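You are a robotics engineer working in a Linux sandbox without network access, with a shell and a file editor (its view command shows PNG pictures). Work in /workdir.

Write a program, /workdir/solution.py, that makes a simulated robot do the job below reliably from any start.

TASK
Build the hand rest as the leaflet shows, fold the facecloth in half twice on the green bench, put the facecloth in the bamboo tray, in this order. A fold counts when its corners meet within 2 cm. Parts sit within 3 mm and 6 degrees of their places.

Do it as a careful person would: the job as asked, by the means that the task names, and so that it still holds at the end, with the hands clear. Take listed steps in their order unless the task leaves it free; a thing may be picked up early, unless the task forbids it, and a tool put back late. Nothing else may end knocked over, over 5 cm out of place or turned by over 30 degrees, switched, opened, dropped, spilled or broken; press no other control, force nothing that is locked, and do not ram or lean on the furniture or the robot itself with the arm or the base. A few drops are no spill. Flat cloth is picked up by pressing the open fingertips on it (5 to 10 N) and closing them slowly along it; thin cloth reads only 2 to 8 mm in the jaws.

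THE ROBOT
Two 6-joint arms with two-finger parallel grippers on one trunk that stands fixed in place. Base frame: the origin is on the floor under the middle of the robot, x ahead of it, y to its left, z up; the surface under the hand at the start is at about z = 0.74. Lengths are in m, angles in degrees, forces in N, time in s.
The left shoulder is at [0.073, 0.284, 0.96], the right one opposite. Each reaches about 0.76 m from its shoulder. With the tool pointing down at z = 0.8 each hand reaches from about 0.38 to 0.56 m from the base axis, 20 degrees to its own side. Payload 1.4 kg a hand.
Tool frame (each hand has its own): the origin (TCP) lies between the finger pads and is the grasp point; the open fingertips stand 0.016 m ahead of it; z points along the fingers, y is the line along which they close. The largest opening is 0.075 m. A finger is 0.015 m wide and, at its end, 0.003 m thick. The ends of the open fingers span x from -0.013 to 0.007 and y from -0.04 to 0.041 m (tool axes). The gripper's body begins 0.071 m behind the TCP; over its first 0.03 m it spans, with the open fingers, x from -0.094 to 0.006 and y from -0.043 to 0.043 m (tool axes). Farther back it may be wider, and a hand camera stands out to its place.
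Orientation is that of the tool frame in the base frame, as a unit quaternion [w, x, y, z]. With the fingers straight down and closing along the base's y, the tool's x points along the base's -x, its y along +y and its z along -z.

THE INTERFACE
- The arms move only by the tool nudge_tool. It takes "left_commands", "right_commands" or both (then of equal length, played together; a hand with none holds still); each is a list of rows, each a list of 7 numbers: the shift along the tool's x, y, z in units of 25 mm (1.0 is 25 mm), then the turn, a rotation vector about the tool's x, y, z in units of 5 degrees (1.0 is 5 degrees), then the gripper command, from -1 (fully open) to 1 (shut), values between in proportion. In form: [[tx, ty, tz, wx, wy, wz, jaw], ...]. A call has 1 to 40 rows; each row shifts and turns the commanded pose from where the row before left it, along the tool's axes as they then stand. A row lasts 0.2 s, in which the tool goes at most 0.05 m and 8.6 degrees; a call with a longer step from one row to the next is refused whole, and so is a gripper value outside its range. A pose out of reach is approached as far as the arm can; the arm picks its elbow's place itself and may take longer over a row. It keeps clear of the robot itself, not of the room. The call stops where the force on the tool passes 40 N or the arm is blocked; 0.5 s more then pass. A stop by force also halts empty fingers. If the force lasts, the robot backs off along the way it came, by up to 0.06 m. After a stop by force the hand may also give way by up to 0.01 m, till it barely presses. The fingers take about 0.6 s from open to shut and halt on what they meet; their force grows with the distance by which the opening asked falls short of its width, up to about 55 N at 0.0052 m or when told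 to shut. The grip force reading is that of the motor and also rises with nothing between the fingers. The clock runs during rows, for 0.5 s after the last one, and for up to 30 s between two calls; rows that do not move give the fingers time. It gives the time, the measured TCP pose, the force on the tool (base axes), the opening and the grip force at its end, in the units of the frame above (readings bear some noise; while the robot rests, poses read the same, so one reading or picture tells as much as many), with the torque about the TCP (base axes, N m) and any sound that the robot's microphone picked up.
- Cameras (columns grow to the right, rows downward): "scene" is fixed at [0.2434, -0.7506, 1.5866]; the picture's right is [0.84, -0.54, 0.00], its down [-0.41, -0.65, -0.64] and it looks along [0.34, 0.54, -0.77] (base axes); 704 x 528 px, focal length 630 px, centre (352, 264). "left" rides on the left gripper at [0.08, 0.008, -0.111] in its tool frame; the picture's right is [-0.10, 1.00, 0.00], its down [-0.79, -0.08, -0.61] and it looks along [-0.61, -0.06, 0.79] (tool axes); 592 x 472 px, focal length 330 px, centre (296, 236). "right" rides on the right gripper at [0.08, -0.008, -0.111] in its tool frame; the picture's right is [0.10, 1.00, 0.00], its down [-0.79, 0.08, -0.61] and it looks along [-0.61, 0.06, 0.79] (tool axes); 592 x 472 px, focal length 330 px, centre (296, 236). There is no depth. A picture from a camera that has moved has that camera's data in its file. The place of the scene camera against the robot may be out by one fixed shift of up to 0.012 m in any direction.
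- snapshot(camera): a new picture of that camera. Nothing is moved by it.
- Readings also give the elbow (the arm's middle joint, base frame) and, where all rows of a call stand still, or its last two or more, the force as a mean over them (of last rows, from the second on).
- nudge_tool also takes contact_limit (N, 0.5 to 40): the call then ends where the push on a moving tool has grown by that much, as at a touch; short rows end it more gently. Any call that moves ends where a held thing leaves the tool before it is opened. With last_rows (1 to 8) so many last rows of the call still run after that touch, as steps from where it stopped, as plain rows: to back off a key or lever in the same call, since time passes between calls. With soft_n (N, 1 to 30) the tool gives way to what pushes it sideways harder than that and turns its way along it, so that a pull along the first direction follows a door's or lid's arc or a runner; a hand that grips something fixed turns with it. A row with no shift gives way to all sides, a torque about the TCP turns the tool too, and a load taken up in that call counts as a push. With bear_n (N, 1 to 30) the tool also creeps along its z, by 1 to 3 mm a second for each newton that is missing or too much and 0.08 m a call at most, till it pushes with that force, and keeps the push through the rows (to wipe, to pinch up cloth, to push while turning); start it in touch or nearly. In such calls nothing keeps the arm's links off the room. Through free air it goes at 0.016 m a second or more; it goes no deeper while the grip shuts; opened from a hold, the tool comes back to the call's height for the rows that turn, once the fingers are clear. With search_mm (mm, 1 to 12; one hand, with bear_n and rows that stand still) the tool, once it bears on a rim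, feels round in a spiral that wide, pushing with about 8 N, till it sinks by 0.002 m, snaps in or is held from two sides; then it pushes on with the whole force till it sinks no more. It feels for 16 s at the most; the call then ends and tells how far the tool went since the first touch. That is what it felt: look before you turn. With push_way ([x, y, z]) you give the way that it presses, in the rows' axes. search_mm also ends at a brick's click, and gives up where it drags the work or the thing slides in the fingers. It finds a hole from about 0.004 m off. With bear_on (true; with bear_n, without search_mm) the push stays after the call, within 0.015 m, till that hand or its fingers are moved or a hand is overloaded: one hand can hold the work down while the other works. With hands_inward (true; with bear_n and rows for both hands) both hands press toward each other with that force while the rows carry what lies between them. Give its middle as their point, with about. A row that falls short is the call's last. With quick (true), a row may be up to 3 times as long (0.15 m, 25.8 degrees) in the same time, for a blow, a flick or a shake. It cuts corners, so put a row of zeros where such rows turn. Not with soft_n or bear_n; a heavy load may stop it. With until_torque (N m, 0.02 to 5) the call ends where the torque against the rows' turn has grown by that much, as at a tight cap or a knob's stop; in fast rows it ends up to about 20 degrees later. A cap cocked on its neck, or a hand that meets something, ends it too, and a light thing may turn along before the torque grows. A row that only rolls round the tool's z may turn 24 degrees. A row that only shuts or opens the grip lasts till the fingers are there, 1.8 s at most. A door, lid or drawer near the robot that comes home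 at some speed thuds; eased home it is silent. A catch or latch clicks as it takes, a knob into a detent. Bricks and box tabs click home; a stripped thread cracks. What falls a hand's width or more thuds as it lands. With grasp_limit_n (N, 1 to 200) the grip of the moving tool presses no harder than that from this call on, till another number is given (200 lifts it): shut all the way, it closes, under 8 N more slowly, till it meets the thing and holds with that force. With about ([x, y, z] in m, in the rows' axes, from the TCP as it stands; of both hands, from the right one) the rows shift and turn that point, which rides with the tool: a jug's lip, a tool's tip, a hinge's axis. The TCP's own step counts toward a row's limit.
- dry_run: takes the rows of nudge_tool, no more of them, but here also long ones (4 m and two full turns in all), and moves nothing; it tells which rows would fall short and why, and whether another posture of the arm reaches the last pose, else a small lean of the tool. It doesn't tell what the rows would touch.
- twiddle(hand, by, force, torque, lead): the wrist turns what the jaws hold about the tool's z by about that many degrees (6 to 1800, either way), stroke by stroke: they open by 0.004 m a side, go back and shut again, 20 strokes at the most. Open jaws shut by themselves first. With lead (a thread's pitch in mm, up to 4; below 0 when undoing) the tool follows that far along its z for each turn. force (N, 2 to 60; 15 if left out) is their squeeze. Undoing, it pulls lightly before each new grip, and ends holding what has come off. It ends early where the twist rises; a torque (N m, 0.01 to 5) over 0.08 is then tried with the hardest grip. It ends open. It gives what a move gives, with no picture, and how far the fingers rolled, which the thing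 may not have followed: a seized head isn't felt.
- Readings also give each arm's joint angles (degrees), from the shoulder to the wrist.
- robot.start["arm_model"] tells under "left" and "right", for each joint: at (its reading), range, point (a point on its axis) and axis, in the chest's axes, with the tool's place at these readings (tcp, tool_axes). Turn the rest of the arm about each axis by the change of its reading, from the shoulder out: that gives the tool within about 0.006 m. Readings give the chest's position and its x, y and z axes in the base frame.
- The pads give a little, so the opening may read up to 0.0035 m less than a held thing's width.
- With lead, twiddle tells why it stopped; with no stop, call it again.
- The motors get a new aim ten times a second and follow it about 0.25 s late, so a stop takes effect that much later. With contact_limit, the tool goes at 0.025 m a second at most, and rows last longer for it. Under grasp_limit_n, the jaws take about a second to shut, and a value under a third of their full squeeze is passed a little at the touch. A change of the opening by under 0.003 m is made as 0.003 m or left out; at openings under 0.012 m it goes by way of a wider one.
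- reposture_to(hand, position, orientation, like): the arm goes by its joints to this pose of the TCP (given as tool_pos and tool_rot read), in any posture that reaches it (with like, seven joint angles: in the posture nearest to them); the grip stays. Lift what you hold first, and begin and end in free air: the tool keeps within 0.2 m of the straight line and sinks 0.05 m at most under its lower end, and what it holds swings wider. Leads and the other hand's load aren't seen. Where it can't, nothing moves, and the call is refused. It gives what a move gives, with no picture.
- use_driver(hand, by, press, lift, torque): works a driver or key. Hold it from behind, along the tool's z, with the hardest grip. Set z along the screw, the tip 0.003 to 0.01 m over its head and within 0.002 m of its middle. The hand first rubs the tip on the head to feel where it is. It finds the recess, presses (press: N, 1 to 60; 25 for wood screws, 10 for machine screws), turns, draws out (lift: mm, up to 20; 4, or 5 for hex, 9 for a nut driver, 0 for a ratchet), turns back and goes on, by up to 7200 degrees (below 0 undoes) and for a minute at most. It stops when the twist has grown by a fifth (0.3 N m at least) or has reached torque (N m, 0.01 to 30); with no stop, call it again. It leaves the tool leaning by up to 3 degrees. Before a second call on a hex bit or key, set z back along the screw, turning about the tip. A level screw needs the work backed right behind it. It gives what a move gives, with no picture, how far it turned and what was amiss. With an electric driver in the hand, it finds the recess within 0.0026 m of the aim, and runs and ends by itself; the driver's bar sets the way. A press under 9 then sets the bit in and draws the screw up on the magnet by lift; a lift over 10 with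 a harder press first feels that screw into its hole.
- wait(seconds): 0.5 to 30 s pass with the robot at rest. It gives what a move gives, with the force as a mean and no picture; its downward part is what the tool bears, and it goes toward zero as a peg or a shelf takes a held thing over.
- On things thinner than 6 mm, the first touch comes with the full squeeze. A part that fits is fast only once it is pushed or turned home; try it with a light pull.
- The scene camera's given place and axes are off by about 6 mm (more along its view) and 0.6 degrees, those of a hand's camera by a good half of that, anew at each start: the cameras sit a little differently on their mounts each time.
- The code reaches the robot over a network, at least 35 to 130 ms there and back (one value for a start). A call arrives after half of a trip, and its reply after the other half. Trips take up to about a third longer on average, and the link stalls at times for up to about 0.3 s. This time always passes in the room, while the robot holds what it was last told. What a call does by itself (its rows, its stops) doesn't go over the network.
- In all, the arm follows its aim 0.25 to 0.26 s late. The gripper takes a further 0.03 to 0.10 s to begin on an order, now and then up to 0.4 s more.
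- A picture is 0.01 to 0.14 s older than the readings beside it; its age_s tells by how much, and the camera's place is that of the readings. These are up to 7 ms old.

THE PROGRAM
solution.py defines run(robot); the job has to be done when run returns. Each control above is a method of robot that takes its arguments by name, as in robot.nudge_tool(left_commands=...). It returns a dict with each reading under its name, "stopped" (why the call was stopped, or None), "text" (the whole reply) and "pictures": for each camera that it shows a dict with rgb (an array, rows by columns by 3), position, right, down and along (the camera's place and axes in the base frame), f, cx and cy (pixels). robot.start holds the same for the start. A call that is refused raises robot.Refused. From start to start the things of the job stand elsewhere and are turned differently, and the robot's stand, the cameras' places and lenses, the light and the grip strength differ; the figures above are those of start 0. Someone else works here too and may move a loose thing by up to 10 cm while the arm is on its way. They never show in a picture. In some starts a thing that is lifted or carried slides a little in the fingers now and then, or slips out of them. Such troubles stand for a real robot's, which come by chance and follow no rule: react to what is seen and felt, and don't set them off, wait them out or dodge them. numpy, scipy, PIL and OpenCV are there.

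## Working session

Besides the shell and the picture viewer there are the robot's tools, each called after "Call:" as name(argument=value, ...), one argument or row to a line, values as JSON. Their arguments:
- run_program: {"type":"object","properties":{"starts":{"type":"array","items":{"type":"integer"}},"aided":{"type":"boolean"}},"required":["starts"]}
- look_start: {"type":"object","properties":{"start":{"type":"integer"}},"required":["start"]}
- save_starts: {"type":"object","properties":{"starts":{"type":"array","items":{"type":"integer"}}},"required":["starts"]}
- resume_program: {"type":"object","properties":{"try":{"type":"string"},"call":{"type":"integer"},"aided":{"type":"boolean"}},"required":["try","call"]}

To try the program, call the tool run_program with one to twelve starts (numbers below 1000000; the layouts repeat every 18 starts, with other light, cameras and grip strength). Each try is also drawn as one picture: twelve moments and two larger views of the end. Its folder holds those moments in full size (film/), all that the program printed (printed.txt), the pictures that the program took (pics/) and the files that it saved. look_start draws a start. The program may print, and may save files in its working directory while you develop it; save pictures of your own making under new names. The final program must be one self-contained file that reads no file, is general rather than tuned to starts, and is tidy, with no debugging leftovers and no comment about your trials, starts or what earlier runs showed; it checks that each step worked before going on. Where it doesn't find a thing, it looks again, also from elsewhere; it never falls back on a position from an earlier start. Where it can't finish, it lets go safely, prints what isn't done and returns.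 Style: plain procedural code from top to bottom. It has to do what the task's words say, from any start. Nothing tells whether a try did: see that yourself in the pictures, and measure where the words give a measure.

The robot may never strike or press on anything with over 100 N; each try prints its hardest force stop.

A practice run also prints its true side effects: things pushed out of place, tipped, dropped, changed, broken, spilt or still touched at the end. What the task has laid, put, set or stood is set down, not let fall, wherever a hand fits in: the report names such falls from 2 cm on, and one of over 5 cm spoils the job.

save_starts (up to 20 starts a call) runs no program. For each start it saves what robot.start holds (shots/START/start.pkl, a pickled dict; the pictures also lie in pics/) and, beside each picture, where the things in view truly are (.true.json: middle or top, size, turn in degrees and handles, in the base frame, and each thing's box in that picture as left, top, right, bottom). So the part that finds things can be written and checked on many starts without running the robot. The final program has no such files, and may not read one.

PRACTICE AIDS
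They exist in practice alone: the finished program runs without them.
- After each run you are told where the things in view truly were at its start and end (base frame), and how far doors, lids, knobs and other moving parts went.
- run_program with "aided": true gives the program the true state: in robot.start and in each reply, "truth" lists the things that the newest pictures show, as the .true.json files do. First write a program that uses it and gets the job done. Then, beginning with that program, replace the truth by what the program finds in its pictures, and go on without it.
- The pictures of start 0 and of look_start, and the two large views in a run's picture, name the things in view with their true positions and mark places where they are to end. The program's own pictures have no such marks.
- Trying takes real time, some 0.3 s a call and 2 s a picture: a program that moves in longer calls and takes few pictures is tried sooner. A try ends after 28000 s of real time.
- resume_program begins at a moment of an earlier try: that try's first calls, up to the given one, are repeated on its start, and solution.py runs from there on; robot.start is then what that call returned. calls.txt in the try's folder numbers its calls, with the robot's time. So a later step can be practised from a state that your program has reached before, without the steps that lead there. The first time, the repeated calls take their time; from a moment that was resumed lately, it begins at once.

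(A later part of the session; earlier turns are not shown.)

View /workdir/pics/a.png

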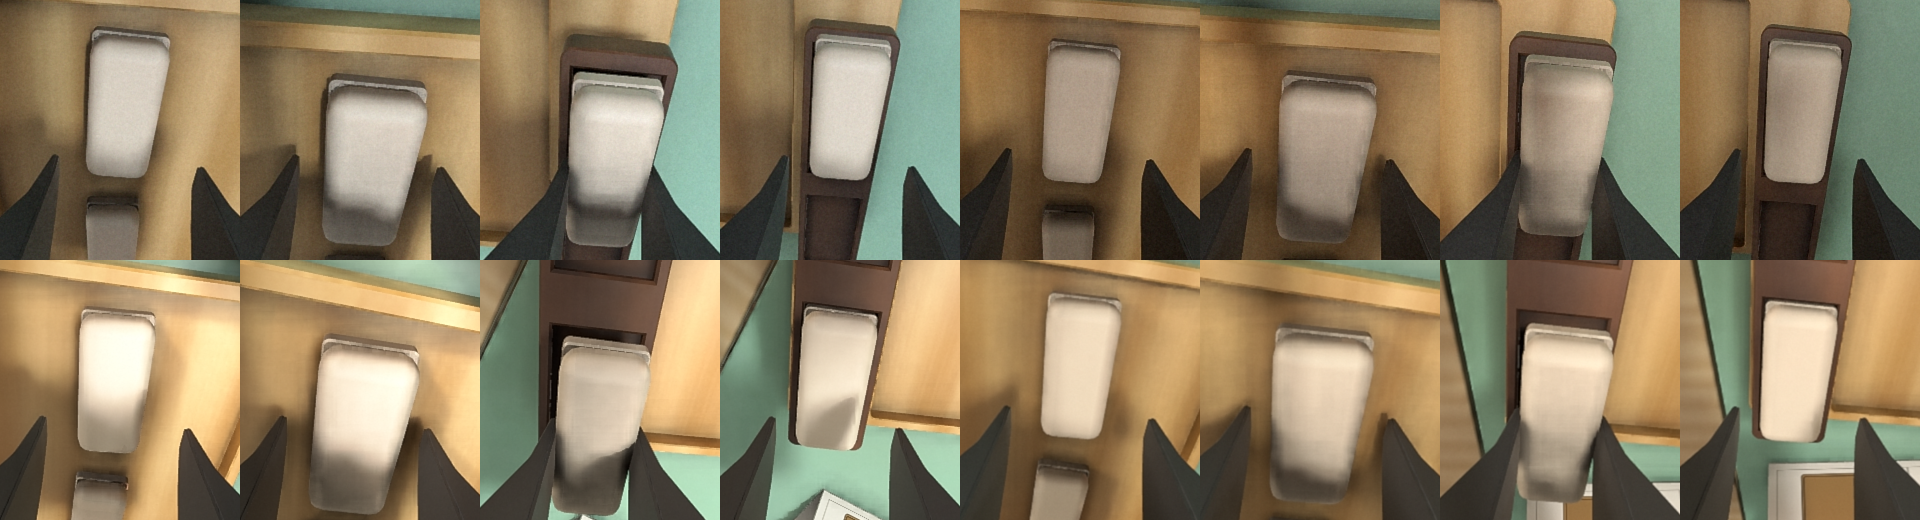

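View /workdir/runs/008_start16/film.png

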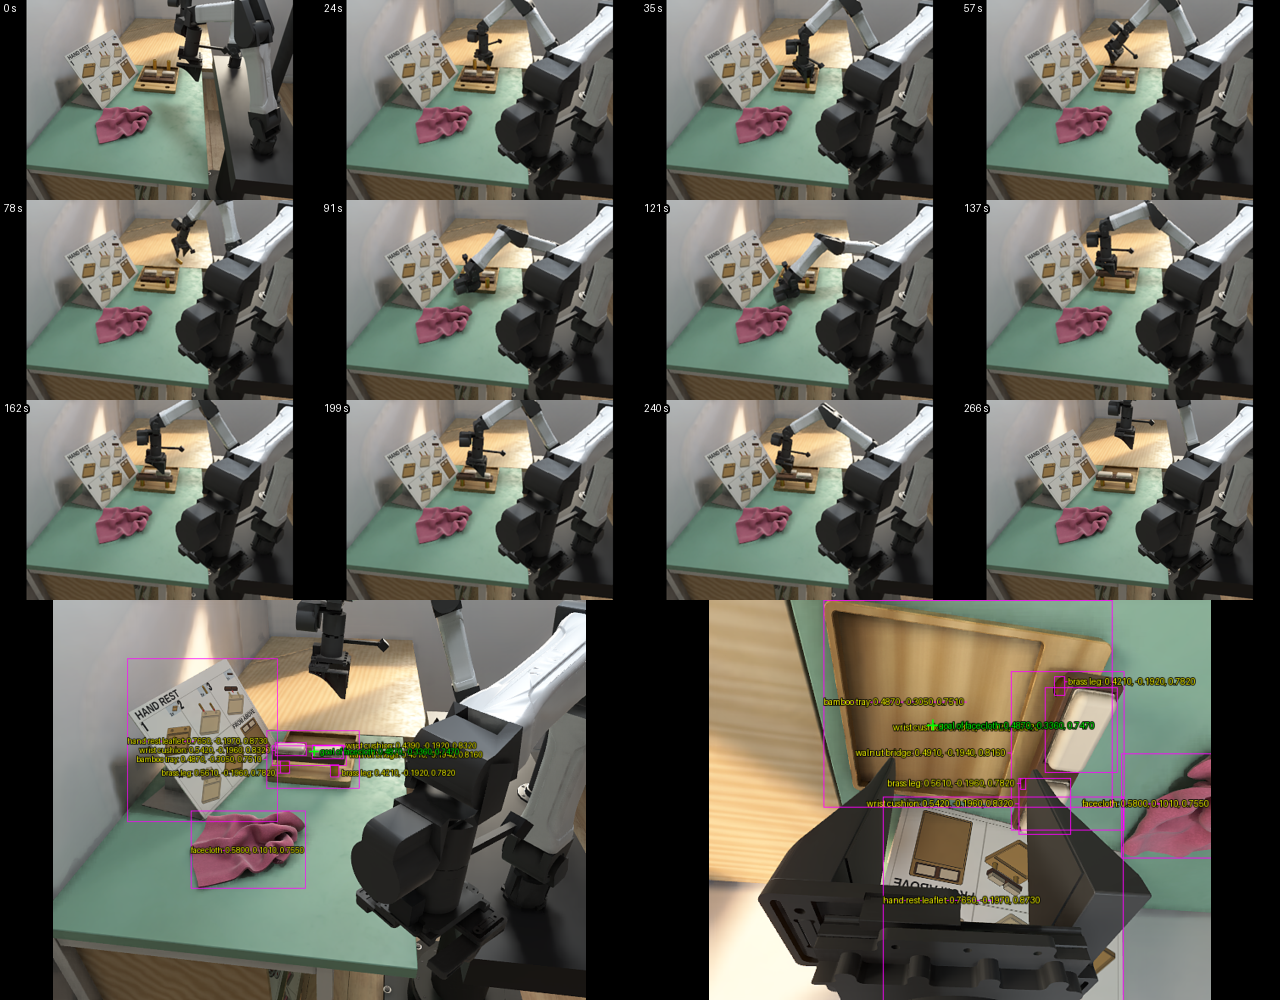

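```bash
cd /workdir && ls && wc -l src/*.py && cat build.sh && cat src/a_base.py
```

```text
build.sh
dev.py
exp
pics
runs
shots
snaps.py
solution.py
src
start0
  253 src/a_base.py
  206 src/b_edges.py
   44 src/c_things.py
  118 src/d_calib.py
  158 src/e_find.py
   96 src/f_reach.py
  287 src/g_build.py
   68 src/z_dev.py
 1230 total
#!/bin/bash
# usage: build.sh exp/file.py  -> solution.py = library + dev helpers + experiment
cd /workdir
cat src/[a-y]_*.py src/z_dev.py "$1" > solution.py && python3 -c "import ast;ast.parse(open('solution.py').read())"
import cv2
import numpy as np
from scipy import ndimage
from scipy.optimize import least_squares
from scipy.spatial.transform import Rotation

UP = np.array([0.0, 0.0, 1.0])
HANDS = ("left", "right")
MAX_OPENING = 0.075
TIP = 0.016
S = {}


class Unfinished(Exception):
    """A step that could not be brought about."""


# ---------------------------------------------------------------- geometry

def unit(v):
    v = np.asarray(v, float)
    return v / max(np.linalg.norm(v), 1e-12)


def wrap(angle, period=360.0):
    return (angle + period / 2) % period - period / 2


def way(heading):
    return np.array([np.cos(np.radians(heading)), np.sin(np.radians(heading)), 0.0])


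def heading_of(v):
    return float(np.degrees(np.arctan2(v[1], v[0])))


def turn(axis, degrees):
    return Rotation.from_rotvec(unit(axis) * np.radians(degrees)).as_matrix()


def ramp(value, zero, one):
    return np.clip((value - zero) / (one - zero), 0, 1)


def rotvec(R):
    return Rotation.from_matrix(R).as_rotvec()


def frame(R, p):
    T = np.eye(4)
    T[:3, :3] = R
    T[:3, 3] = p
    return T


def inverse(T):
    return frame(T[:3, :3].T, -T[:3, :3].T @ T[:3, 3])


def apply(T, points):
    return np.asarray(points, float) @ T[:3, :3].T + T[:3, 3]


def shifted(T, v):
    return frame(T[:3, :3], T[:3, 3] + v)


def nudge(x):
    """The pose for a shift and a rotation vector."""
    return frame(Rotation.from_rotvec(x[3:]).as_matrix(), x[:3])


def offset(A, B):
    """The shift and rotation vector, in A's axes, that lead to B."""
    D = inverse(A) @ B
    return np.concatenate([D[:3, 3], rotvec(D[:3, :3])])


def spread(*sizes):
    """Covariance of a pose from its three shifts (m) and three turns (degrees)."""
    return np.diag((np.concatenate([sizes[:3], np.radians(sizes[3:])]) + 1e-7) ** 2)


def blend(A, B, s):
    R = A[:3, :3] @ Rotation.from_rotvec(s * rotvec(A[:3, :3].T @ B[:3, :3])).as_matrix()
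    return frame(R, (1 - s) * A[:3, 3] + s * B[:3, 3])


def down_pose(p, heading, pitch=0.0, roll=0.0):
    """Fingers down, camera looking along heading; pitch swings the tips that way, roll to its left."""
    ahead, left = way(heading), way(heading + 90)
    R = np.column_stack([-ahead, left, -UP])
    return frame(turn(ahead, roll) @ turn(left, -pitch) @ R, p)


# ---------------------------------------------------------------- arm model

def read_arm_model(start):
    chest = frame(np.array(start["chest axes"]).T, start["chest position"])
    S["arm"] = {}
    for hand in HANDS:
        model = start["arm_model"][hand]
        P, A, at = apply(chest, model["point"]), np.array(model["axis"]), model["at"]
        wrist = P[5] + A[5] * np.dot(P[6] - P[5], A[5])
        upper, fore = P[3] - P[1], P[4] - P[3]
        bend = np.degrees(np.arccos(np.dot(unit(upper), unit(fore))))
        S["arm"][hand] = dict(
            base=np.array([P[0][0], P[0][1], P[1][2]]), offset=np.linalg.norm((P[1] - P[0])[:2]),
            links=[np.linalg.norm(v) for v in (upper, fore, wrist - P[4])],
            wrist=np.array(model["tool_axes"]) @ (wrist - apply(chest, model["tcp"])),
            kink=at[3] - bend, range=np.array(model["range"])[[0, 1, 3, 4, 5, 6]], sign=A[0][2])


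def joints(hand, T):
    """Joint angles for a tool pose and the length by which the arm could still stretch."""
    arm = S["arm"][hand]
    l1, l2, l3 = arm["links"]
    z = T[:3, 2]
    w = apply(T, arm["wrist"]) - arm["base"]
    azimuth = heading_of(w)
    out, side = way(azimuth), way(azimuth + 90)
    slope = np.arctan2(z @ out, z[2]) % (2 * np.pi)
    r = w @ out - arm["offset"] - l3 * np.sin(slope)
    h = w[2] - l3 * np.cos(slope)
    d = np.hypot(r, h)
    bend = np.arccos(np.clip((d * d - l1 * l1 - l2 * l2) / (2 * l1 * l2), -1, 1))
    q2 = np.degrees(np.arctan2(r, h) - np.arctan2(l2 * np.sin(bend), l1 + l2 * np.cos(bend)))
    q3 = np.degrees(bend) + arm["kink"]
    q5 = 90 - np.degrees(np.arcsin(np.clip(z @ side, -1, 1))) * arm["sign"]
    y0 = unit(side - z * (z @ side))
    q6 = np.degrees(np.arctan2(np.cross(y0, T[:3, 1]) @ z, y0 @ T[:3, 1])) * arm["sign"]
    return np.array([azimuth * arm["sign"], q2, q3, np.degrees(slope) - q2 - q3, q5, q6]), l1 + l2 - d


def tool_at(hand, q):
    """The tool pose for these joint angles."""
    arm = S["arm"][hand]
    out, side = way(q[0] * arm["sign"]), way(q[0] * arm["sign"] + 90)
    slopes = np.radians([q[1], q[1] + q[2] - arm["kink"], q[1] + q[2] + q[3]])
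    links = np.outer(np.sin(slopes), out) + np.outer(np.cos(slopes), UP)
    swing = np.radians(90 - q[4]) * arm["sign"]
    z = np.cos(swing) * links[2] + np.sin(swing) * side
    y = turn(z, q[5] * arm["sign"]) @ unit(side - z * (z @ side))
    R = np.column_stack([np.cross(y, z), y, z])
    return frame(R, arm["base"] + arm["offset"] * out + arm["links"] @ links - R @ arm["wrist"])


def joint_axes(hand, T):
    """A point on each joint's axis and its direction, with the tool at T."""
    arm = S["arm"][hand]
    l1, l2, l3 = arm["links"]
    q = joints(hand, T)[0]
    out, side = way(q[0] * arm["sign"]), way(q[0] * arm["sign"] + 90)
    link = lambda angle: np.sin(np.radians(angle)) * out + np.cos(np.radians(angle)) * UP
    shoulder, wrist = arm["base"] + arm["offset"] * out, apply(T, arm["wrist"])
    last = link(q[1] + q[2] + q[3])
    points = [arm["base"], shoulder, shoulder + l1 * link(q[1]), wrist - l3 * last, wrist, wrist]
    return np.array(points), np.array([UP, side, side, side, np.cross(side, last), T[:3, 2]])


def slack(hand, T):
    """Degrees left to the nearest joint stop; a nearly straight arm counts as a stop."""
    q, stretch = joints(hand, T)
    limits = S["arm"][hand]["range"]
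    return min((q - limits[:, 0]).min(), (limits[:, 1] - q).min(), 1000 * (stretch - 0.008))


# ---------------------------------------------------------------- moving

def take(reply):
    S["now"] = reply
    return reply


def pose(hand):
    w, x, y, z = S["now"][hand + "_tool_rot"]
    return frame(Rotation.from_quat([x, y, z, w]).as_matrix(), S["now"][hand + "_tool_pos"])


def opening(hand):
    return S["now"][hand + "_opening"]


def jaw_value(width):
    return float(np.clip(1 - 2 * width / MAX_OPENING, -1, 1))


def row(A, B, width):
    D = inverse(A) @ B
    return [*map(float, D[:3, 3] / 0.025), *map(float, np.degrees(rotvec(D[:3, :3])) / 5), jaw_value(width)]


def play(paths, widths=None, **options):
    """Run each hand through its list of commanded poses, one a row."""
    rows = {}
    for hand, path in paths.items():
        asked = np.broadcast_to((widths or {}).get(hand, S["jaw"][hand]), len(path))
        rows[hand] = [row(A, B, w) for A, B, w in zip([S["aim"][hand]] + list(path), path, asked)]
        S["jaw"][hand] = float(asked[-1])
    count = len(next(iter(rows.values())))
    for i in range(0, count, 40):
        reply = take(S["robot"].nudge_tool(**{h + "_commands": r[i:i + 40] for h, r in rows.items()}, **options))
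        if reply["stopped"]:
            break
    for hand, path in paths.items():
        S["aim"][hand] = pose(hand) if reply["stopped"] or options.get("bear_n") else path[-1]
    return reply


def route(start, goals, speed, spin=30.0, count=None):
    """Poses along straight legs through the goals, eased at both ends."""
    knots = [start] + list(goals)
    times = [max(np.linalg.norm(B[:3, 3] - A[:3, 3]) / speed,
                 np.degrees(np.linalg.norm(rotvec(A[:3, :3].T @ B[:3, :3]))) / spin, 1e-6)
             for A, B in zip(knots, knots[1:])]
    ends = np.concatenate([[0], np.cumsum(times)])
    n = count or int(np.ceil(ends[-1] / 0.2)) + 2
    steps = np.minimum(np.minimum(np.arange(n) + 1, n - np.arange(n)), 2.0) ** 1.3
    path = []
    for t in np.cumsum(steps) / steps.sum() * ends[-1]:
        k = min(np.searchsorted(ends, t, side="right") - 1, len(times) - 1)
        path.append(blend(knots[k], knots[k + 1], min((t - ends[k]) / times[k], 1.0)))
    return path


def sweep(hand, A, B):
    """Poses from A to B with the joints turning evenly."""
    a, b = joints(hand, A)[0], joints(hand, B)[0]
    return [tool_at(hand, a + s * (b - a)) for s in np.linspace(0, 1, int(np.abs(b - a).max() / 8) + 3)[1:-1]] + [B]


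def move(hand, *goals, speed=0.18, width=None, **options):
    path = route(S["aim"][hand], goals, speed)
    return play({hand: path}, None if width is None else {hand: width}, **options)


def move_both(goals, speed=0.18, widths=None, **options):
    count = max(len(route(S["aim"][h], g, speed)) for h, g in goals.items())
    return play({h: route(S["aim"][h], g, speed, count=count) for h, g in goals.items()}, widths, **options)


def set_jaws(hand, width, rows=1, **options):
    widths = np.linspace(S["jaw"][hand], width, rows + 1)[1:]
    return play({hand: [S["aim"][hand]] * rows}, {hand: widths}, **options)


def begin(robot):
    S.clear()
    S["robot"] = robot
    take(robot.start)
    read_arm_model(robot.start)
    S["aim"] = {hand: pose(hand) for hand in HANDS}
    S["jaw"] = {hand: MAX_OPENING for hand in HANDS}
```

```bash
cd /workdir && cat src/b_edges.py src/c_things.py src/d_calib.py
```

```text
# ---------------------------------------------------------------- pictures

# Outer and inner outline of one finger in the tool frame (y counted outward from its pad), and the gripper's body.
FINGER_OUT = np.array([[0.0054, 0.0028, 0.0145], [0.0058, 0.0075, -0.0131], [0.006, 0.0185, -0.0397], [0.006, 0.023, -0.071]])
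FINGER_IN = np.array([[0.0051, 0.0005, 0.0146], [-0.0052, 0.0004, 0.0148], [-0.0172, 0.0002, 0.0006],
                      [-0.0369, 0.0015, -0.0219], [-0.066, 0.0, -0.060]])
PALM = np.array([[x, y, z] for x in (-0.094, 0.008) for y in (-0.048, 0.048) for z in (-0.068, -0.095)])


def view_of(picture):
    R = Rotation.from_matrix(np.column_stack([picture["right"], picture["down"], picture["along"]])).as_matrix()
    rgb = np.ascontiguousarray(picture["rgb"]).astype(np.uint8)
    smooth = cv2.GaussianBlur(rgb.astype(np.float32), (0, 0), 0.8)
    return dict(rgb=rgb, smooth=smooth + 12, T=frame(R, picture["position"]), f=picture["f"],
                centre=np.array([picture["cx"], picture["cy"]]) - 0.5, free=np.ones(rgb.shape[:2], np.uint8))


def mask_gripper(view, mount, width):
    """Mark what a hand's own gripper hides from its camera."""
    own = dict(view, T=mount)
    pieces = [np.vstack([FINGER_OUT[:2], FINGER_IN[:3]]), np.vstack([FINGER_OUT[1:], FINGER_IN[2:]])]
    hidden = np.zeros_like(view["free"])
    for points in [PALM] + [(p + [0, width / 2, 0]) * [1, side, 1] for p in pieces for side in (-1, 1)]:
        cv2.fillConvexPoly(hidden, cv2.convexHull(np.round(project(own, points)).astype(np.int32)), 1)
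    view["free"] = 1 - cv2.dilate(hidden, np.ones((7, 7), np.uint8))


def project(view, points):
    c = apply(inverse(view["T"]), points)
    return view["centre"] + view["f"] * c[..., :2] / np.maximum(c[..., 2:], 0.01)


def on_plane(view, pixels, z):
    """Where the rays through these pixels meet the level plane at height z."""
    d = (np.asarray(pixels, float) - view["centre"]) / view["f"]
    rays = np.concatenate([d, np.ones_like(d[..., :1])], -1) @ view["T"][:3, :3].T
    return view["T"][:3, 3] + rays * ((z - view["T"][2, 3]) / np.minimum(rays[..., 2:], -1e-3))


def sample(image, pixels, nearest=False):
    pixels = np.asarray(pixels, np.float32)
    flat = pixels.reshape(-1, 2)
    padded = np.zeros((-(-max(len(flat), 1) // 1024) * 1024, 2), np.float32)
    padded[:len(flat)] = np.clip(flat, -3000, 3000)
    out = cv2.remap(image, padded.reshape(-1, 1024, 2), None, cv2.INTER_NEAREST if nearest else cv2.INTER_LINEAR,
                    borderMode=cv2.BORDER_CONSTANT if nearest else cv2.BORDER_REPLICATE)
    return out.reshape((-1,) + image.shape[2:])[:len(flat)].reshape(pixels.shape[:-1] + image.shape[2:])


# ---------------------------------------------------------------- fitting shapes to edges

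def ring(size, radius, z, centre=(0, 0), step=0.005):
    """Points round a rounded rectangle, with their outward normals."""
    a, b = size[0] / 2 - radius, size[1] / 2 - radius
    points, normals = [], []
    for k, (corner, length) in enumerate((((a, b), 2 * a), ((-a, b), 2 * b), ((-a, -b), 2 * a), ((a, -b), 2 * b))):
        count = int(round(radius * np.pi / 2 / step * 1.5))
        for angle in 90 * k + (np.arange(count) + 0.5) * 90 / max(count, 1):
            points.append(np.array([*corner, z]) + radius * way(angle))
            normals.append(way(angle))
        count = int(length / step)
        for s in (np.arange(count) + 0.5) * length / max(count, 1):
            points.append(np.array([*corner, z]) + radius * way(90 * k + 90) + s * way(90 * k + 180))
            normals.append(way(90 * k + 90))
    return np.array(points) + [*centre, 0], np.array(normals)


def edge(outline, facing=0, bright=0, tangents=None):
    """Edge points. facing: the side of the wall that must face the camera (0: any); bright: the lighter side."""
    points, normals = outline
    return dict(p=points, n=normals, t=np.cross(UP, normals) if tangents is None else tangents,
                facing=np.full(len(points), facing), bright=np.full(len(points), bright))


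def join(*edges):
    return {key: np.concatenate([e[key] for e in edges]) for key in edges[0]}


def walk(corners, step):
    """Evenly spaced points along a chain of corners, and the chain's direction at each."""
    legs = np.diff(corners, axis=0)
    lengths = np.maximum(np.linalg.norm(legs, axis=1), 1e-9)
    ends = np.concatenate([[0], np.cumsum(lengths)])
    s = np.arange(step / 2, ends[-1], step)
    k = np.searchsorted(ends, s, side="right") - 1
    tangents = legs[k] / lengths[k, None]
    return corners[k] + (s - ends[k])[:, None] * tangents, tangents


def silhouette(surface, eye, step=0.003):
    """Edge points of a convex body as seen from eye."""
    ahead = -unit(eye)
    side = unit(np.cross(ahead, np.eye(3)[np.argmin(np.abs(ahead))]))
    rays = surface - eye
    flat = rays @ np.column_stack([side, np.cross(ahead, side)]) / np.maximum(rays @ ahead, 1e-3)[:, None]
    hull = cv2.convexHull(flat.astype(np.float32), returnPoints=False)[:, 0]
    points, tangents = walk(surface[np.append(hull, hull[0])], step)
    normals = np.cross(tangents, points - eye)
    normals *= (np.sign((normals * points).sum(1)) / np.linalg.norm(normals, axis=1))[:, None]
    return edge((points, normals), tangents=tangents)


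def finger_edges(width):
    parts = []
    for side in (-1, 1):
        for corners, outward in ((FINGER_OUT[:3], 1), (FINGER_IN[:4], -1)):
            points, tangents = walk((corners + [0, width / 2, 0]) * [1, side, 1], 0.0025)
            parts.append(edge((points, np.tile([0.0, side * outward, 0.0], (len(points), 1))), 0, 1, tangents))
    return join(*parts)


def behind(view, points, T, size, margin=0.002):
    """Which points the box with this middle and size hides from the camera."""
    local, eye = apply(inverse(T), points), apply(inverse(T), view["T"][:3, 3])
    half = np.array(size) / 2 + [margin, margin, 0]
    d = eye - local
    d[np.abs(d) < 1e-9] = 1e-9
    t0, t1 = (-half - local) / d, (half - local) / d
    return np.maximum(np.minimum(t0, t1).max(1), 0.004) < np.minimum(np.maximum(t0, t1).min(1), 1)


def seen_edges(view, edges, T, blockers=()):
    """The edge points in plain view: place, picture point, picture normal and lighter side."""
    if callable(edges):
        edges = edges(apply(inverse(T), view["T"][:3, 3]))
    X = apply(T, edges["p"])
    to_eye = view["T"][:3, 3] - X
    normal = edges["n"] @ T[:3, :3].T
    facing = (to_eye * normal).sum(1) / np.linalg.norm(to_eye, axis=1) * edges["facing"]
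    u = project(view, X)
    along = project(view, X + 0.001 * edges["t"] @ T[:3, :3].T) - u
    across = np.column_stack([along[:, 1], -along[:, 0]]) / np.maximum(np.linalg.norm(along, axis=1), 1e-9)[:, None]
    across *= np.where(((project(view, X + 0.001 * normal) - u) * across).sum(1) < 0, -1, 1)[:, None]
    keep = ((edges["facing"] == 0) | (facing > 0.1)) & (to_eye @ view["T"][:3, 2] < -0.03)
    for side in (-3, 3):
        keep &= sample(view["free"], u + side * across, nearest=True) > 0
    for B, size in blockers:
        keep &= ~behind(view, X, B, size)
    return X[keep], u[keep], across[keep], edges["bright"][keep]


def edge_strength(view, u, across, bright, reach):
    """Offsets along each normal and how much of an edge there is at each, from 0 to 1."""
    offsets = np.arange(-reach - 1, reach + 1.1, 0.5)
    along = np.column_stack([-across[:, 1], across[:, 0]])
    line = u[:, None] + offsets[None, :, None] * across[:, None]
    profile = sum(sample(view["smooth"], line + s * along[:, None]) for s in (-2, -0.7, 0.7, 2)) / 4
    step = np.log(profile[:, 4:] / profile[:, :-4])
    light = step.mean(2)
    colour = np.linalg.norm(step - light[..., None], axis=2)
    light = np.where(light * bright[:, None] < 0, 0.3 * light, light)
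    size = np.hypot(light, 2.0 * colour)
    slope = size * (profile[:, 4:] + profile[:, :-4]).mean(2)
    crest = slope / np.maximum(ndimage.maximum_filter1d(slope, 7, axis=1), 1e-6)
    free = sample(view["free"], line[:, 2:-2], nearest=True)
    return offsets[2:-2], size ** 2 / (size ** 2 + 0.07 ** 2) * crest ** 8 * free


def fit_edges(view, edges, T, doubt, blockers=(), scales=(7, 5, 3.5, 2.5, 1.5, 1.0), home=None):
    """Move a shape from T till its edges lie on the picture's. doubt: the covariance of its pose about home.
    Gives the pose, the covariance left, the number of edge points in view and the share that match."""
    home = T if home is None else home
    stiff = np.linalg.inv(doubt)
    for scale in scales:
        X, u, across, bright = seen_edges(view, edges, T, blockers)
        if len(X) < 8:
            return dict(T=T, doubt=doubt, share=0.0, count=len(X))
        offsets, strength = edge_strength(view, u, across, bright, int(3 * scale + 2))
        local = apply(inverse(T), X)
        motions = [*np.eye(3), *(np.cross(axis, local) for axis in np.eye(3))]
        J = np.column_stack([((project(view, apply(T, local + 1e-5 * m)) - u) * across).sum(1) / 1e-5 for m in motions])
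        away, x = offset(home, T), np.zeros(6)
        for _ in range(8):
            weights = strength * np.exp(-0.5 * ((offsets - (J @ x)[:, None]) / scale) ** 2)
            total = weights.sum(1)
            target = (weights * offsets).sum(1) / np.maximum(total, 1e-9)
            w = total / (total + 0.6) / (3 * scale ** 2)
            firmness = J.T @ (J * w[:, None]) + stiff
            x = np.linalg.solve(firmness, J.T @ (w * target) - stiff @ away)
        share = float((strength * (np.abs(offsets - (J @ x)[:, None]) < 1.0)).max(1).mean())
        T = T @ nudge(x)
    return dict(T=T, doubt=np.linalg.inv(firmness), share=share, count=len(X))


def best_fit(view, edges, T, doubt, blockers=(), tries=6, enough=0.85):
    """fit_edges, begun anew from other likely poses while the match is poor."""
    root, dice, best = np.linalg.cholesky(doubt), np.random.default_rng(0), None
    for k in range(tries + 1):
        fit = fit_edges(view, edges, T @ nudge(root @ dice.normal(size=6) * (k > 0)), doubt, blockers, home=T)
        away = np.linalg.solve(root, offset(T, fit["T"]))
        fit["merit"] = fit["share"] - (away @ away + 40) / (4 * fit["count"] + 40)
        if best is None or fit["merit"] > best["merit"]:
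            best = fit
        if best["share"] > enough:
            break
    return best


def top_view(view, z, low, high, step):
    """The picture laid out on the level plane at height z (rows along x, columns along y), and what of it is seen."""
    grid = np.stack(np.meshgrid(np.arange(low[0], high[0], step), np.arange(low[1], high[1], step), [z], indexing="ij"), -1)[:, :, 0]
    pixels, rays = project(view, grid), grid - view["T"][:3, 3]
    steep = (rays @ view["T"][:3, 2] > 0.02) & (-rays[..., 2] > 0.4 * np.linalg.norm(rays, axis=2))
    return grid, pixels, (sample(view["free"], pixels, nearest=True) > 0) & steep


# ---------------------------------------------------------------- the kit (each frame in the middle of its part)

BENCH_Z = 0.74
TRAY_SIZE = (0.235, 0.286, 0.022)
WELL_SIZE, WELL_MIDDLE, WELL_FLOOR = (0.219, 0.209), (0.0, -0.031), -0.004
HOLES, HOLE_WIDTH = ((-0.0697, 0.1105), (0.0697, 0.1105)), 0.0243
POCKETS, POCKET_SIZE = ((-0.0507, 0.0), (0.0507, 0.0)), (0.0813, 0.0396)
SIZE = dict(leg=(0.0228, 0.0228, 0.070), bridge=(0.198, 0.0495, 0.019), cushion=(0.080, 0.038, 0.024))

TRAY_EDGES = join(
    edge(ring(TRAY_SIZE[:2], 0.0115, 0.0099)), edge(ring((0.234, 0.2855), 0.0115, -0.011), facing=1),
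    edge(ring(WELL_SIZE, 0.006, 0.0098, WELL_MIDDLE), bright=1),
    *[edge(ring((HOLE_WIDTH, HOLE_WIDTH), HOLE_WIDTH / 2, 0.0095, hole), bright=1) for hole in HOLES])
POCKET_EDGES = join(*[edge(ring(POCKET_SIZE, 0.0, 0.008, pocket, 0.003), bright=1) for pocket in POCKETS])


def body(size, layers):
    """Points on a convex part, from its layers: height, inset and corner radius."""
    angles = [way(a) for a in np.arange(0, 360, 10) + 5]
    return np.array([np.sign(d) * [size[0] / 2 - inset - r, size[1] / 2 - inset - r, 0] + r * d + z * UP
                     for z, inset, r in layers for d in angles])


SURFACE = dict(
    leg=body(SIZE["leg"], [(s * z, inset, 0.0114 - inset) for s in (-1, 1) for z, inset in ((0.035, 0.0015), (0.0335, 0))]),
    bridge=body(SIZE["bridge"], [(-0.0095, 0, 0.005), (0.0088, 0, 0.005), (0.0095, 0.0007, 0.0043)]),
    cushion=body(SIZE["cushion"], [(-0.0115, 0.0002, 0.003), (-0.007, 0, 0.003), (0.006, 0.0006, 0.006),
                                   (0.009, 0.0015, 0.005), (0.011, 0.004, 0.003), (0.0117, 0.007, 0.0)]))


def edges_of(kind):
    def edges(eye):
        outline = silhouette(SURFACE[kind], eye, 0.002 if kind == "leg" else 0.003)
        return join(outline, POCKET_EDGES) if kind == "bridge" and eye[2] > 0.02 else outline
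    return edges


# The places in the order of the leaflet: the part, its middle in the tray's frame and how deep it sinks in.
SEATS = [("leg", (*HOLES[0], 0.031), 0.015), ("leg", (*HOLES[1], 0.031), 0.015), ("bridge", (0.0, HOLES[0][1], 0.065), 0.0105),
         ("cushion", (POCKETS[0][0], HOLES[0][1], 0.081), 0.0055), ("cushion", (POCKETS[1][0], HOLES[0][1], 0.081), 0.0055)]
TRAY_BOXES = [((0, 0.108, 0), (0.235, 0.070, 0.022)), ((0, -0.139, 0), (0.235, 0.008, 0.022)), ((0, 0, -0.0075), (0.235, 0.286, 0.007)),
              ((-0.1135, 0, 0), (0.008, 0.286, 0.022)), ((0.1135, 0, 0), (0.008, 0.286, 0.022))]


# ---------------------------------------------------------------- where the hands truly are
# A Kalman filter keeps, for each arm, the errors of its joint readings, of its base, of its camera's mount and
# a rest that changes with the posture; and the tray's place. Every picture of the tray improves them.

JOINTS, BASE, MOUNT, REST = slice(0, 6), slice(6, 9), slice(9, 15), slice(15, 21)
ARM = dict(left=slice(0, 21), right=slice(21, 42))
TRAY = slice(42, 45)
REST_DOUBT = spread(0.0015, 0.0015, 0.0015, 0.3, 0.3, 0.3)
FIT_DOUBT = spread(0.0003, 0.0003, 0.0004, 0.12, 0.12, 0.05)


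def true_pose(hand, T, x=None):
    """Where the tool is when it reads T."""
    x = (S["x"] if x is None else x)[ARM[hand]]
    points, axes = joint_axes(hand, T)
    for point, R in zip(points[::-1], Rotation.from_rotvec(axes * x[JOINTS, None]).as_matrix()[::-1]):
        T = frame(R, point - R @ point) @ T
    rest = nudge(x[REST])
    return frame(rest[:3, :3] @ T[:3, :3], T[:3, 3] + x[BASE] + rest[:3, 3])


def reading_for(hand, goal):
    """What the tool reads when it truly is at goal."""
    T = goal
    for _ in range(3):
        T = goal @ inverse(true_pose(hand, T)) @ T
    return T


def here(hand):
    return true_pose(hand, pose(hand))


def mount(hand, x=None):
    return S["mount"][hand] @ nudge((S["x"] if x is None else x)[ARM[hand]][MOUNT])


def tray(x=None):
    px, py, yaw = (S["x"] if x is None else x)[TRAY]
    return frame(turn(UP, np.degrees(yaw)), [px, py, BENCH_Z + TRAY_SIZE[2] / 2])


def loosen(part, doubt, keep=1.0):
    """Let a part of the filter's state fade toward zero and grow less sure."""
    S["x"][part] *= keep
    S["P"][part, :] *= keep
    S["P"][:, part] *= keep
    S["P"][part, part] += doubt


def sensitivity(place, x):
    """How the pose place(x) changes with each entry of the state."""
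    T = place(x)
    return np.column_stack([offset(T, place(x + 1e-6 * e)) / 1e-6 for e in np.eye(len(x))])


def learn(view, edges, place, blockers=(), start=None, need=0.6):
    """Fit a shape whose pose in the camera should be place(state); a good fit improves the state."""
    x, P = S["x"], S["P"]
    H = sensitivity(place, x)
    doubt, T = H @ P @ H.T + FIT_DOUBT, view["T"] @ place(x)
    fit = best_fit(view, edges, T, doubt, blockers) if start is None else \
        fit_edges(view, edges, start, doubt, blockers, (2.5, 1.5, 1.0), T)
    fit["good"] = fit["share"] > need and fit["count"] >= 40
    if fit["good"]:
        gain = P @ H.T @ np.linalg.inv(doubt)
        error = offset(T, fit["T"])
        wanted = place(x) @ nudge(H @ gain @ error + offset(T @ nudge(error), fit["T"]))
        S["x"] = x + gain @ error
        S["x"] = S["x"] + gain @ offset(place(S["x"]), wanted)
        S["P"] = P - gain @ (doubt - fit["doubt"]) @ gain.T
    return fit


def start_filter(start):
    arm_doubt = np.concatenate([np.full(6, np.radians(2.3)) ** 2, np.full(3, 0.008) ** 2,
                                np.diag(spread(0.002, 0.002, 0.0035, 0.2, 0.2, 0.2)), np.diag(REST_DOUBT)])
    S["x"], S["P"] = np.zeros(45), np.diag(np.concatenate([arm_doubt, arm_doubt, np.ones(3)]))
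    S["mount"], S["looked"] = {}, {}
    for hand in HANDS:
        view = view_of(start["pictures"][hand])
        S["mount"][hand] = inverse(pose(hand)) @ view["T"]
        S["looked"][hand] = pose(hand)
        learn(dict(view, T=S["mount"][hand]), finger_edges(opening(hand)), lambda x: inverse(mount(hand, x)))


def placed(view):
    """Give a hand's picture the best known place of its camera."""
    view["tool"] = true_pose(view["hand"], view["read"])
    view["T"] = view["tool"] @ mount(view["hand"])
    return view


def hand_view(hand, picture):
    moved = offset(S["looked"][hand], pose(hand))
    keep = np.exp(-np.linalg.norm(moved[:3]) / 0.25 - np.linalg.norm(moved[3:]) / 1.2 - 0.01)
    first = ARM[hand].start
    loosen(slice(first + REST.start, first + REST.stop), (1 - keep ** 2) * REST_DOUBT, keep)
    S["looked"][hand] = pose(hand)
    view = dict(view_of(picture), hand=hand, read=pose(hand))
    mask_gripper(view, mount(hand), opening(hand))
    return placed(view)


def look(hand):
    return hand_view(hand, S["robot"].snapshot(camera=hand)["pictures"][hand])


def see_tray(view, blockers=(), start=None, need=0.7):
    """Fit the tray in a hand's picture and learn from it."""
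    hand = view["hand"]
    loosen(TRAY, np.diag([0.0002, 0.0002, 0.001]) ** 2)
    fit = learn(view, TRAY_EDGES, lambda x: inverse(true_pose(hand, view["read"], x) @ mount(hand, x)) @ tray(x),
                blockers, start, need)
    placed(view)
    return fit
```

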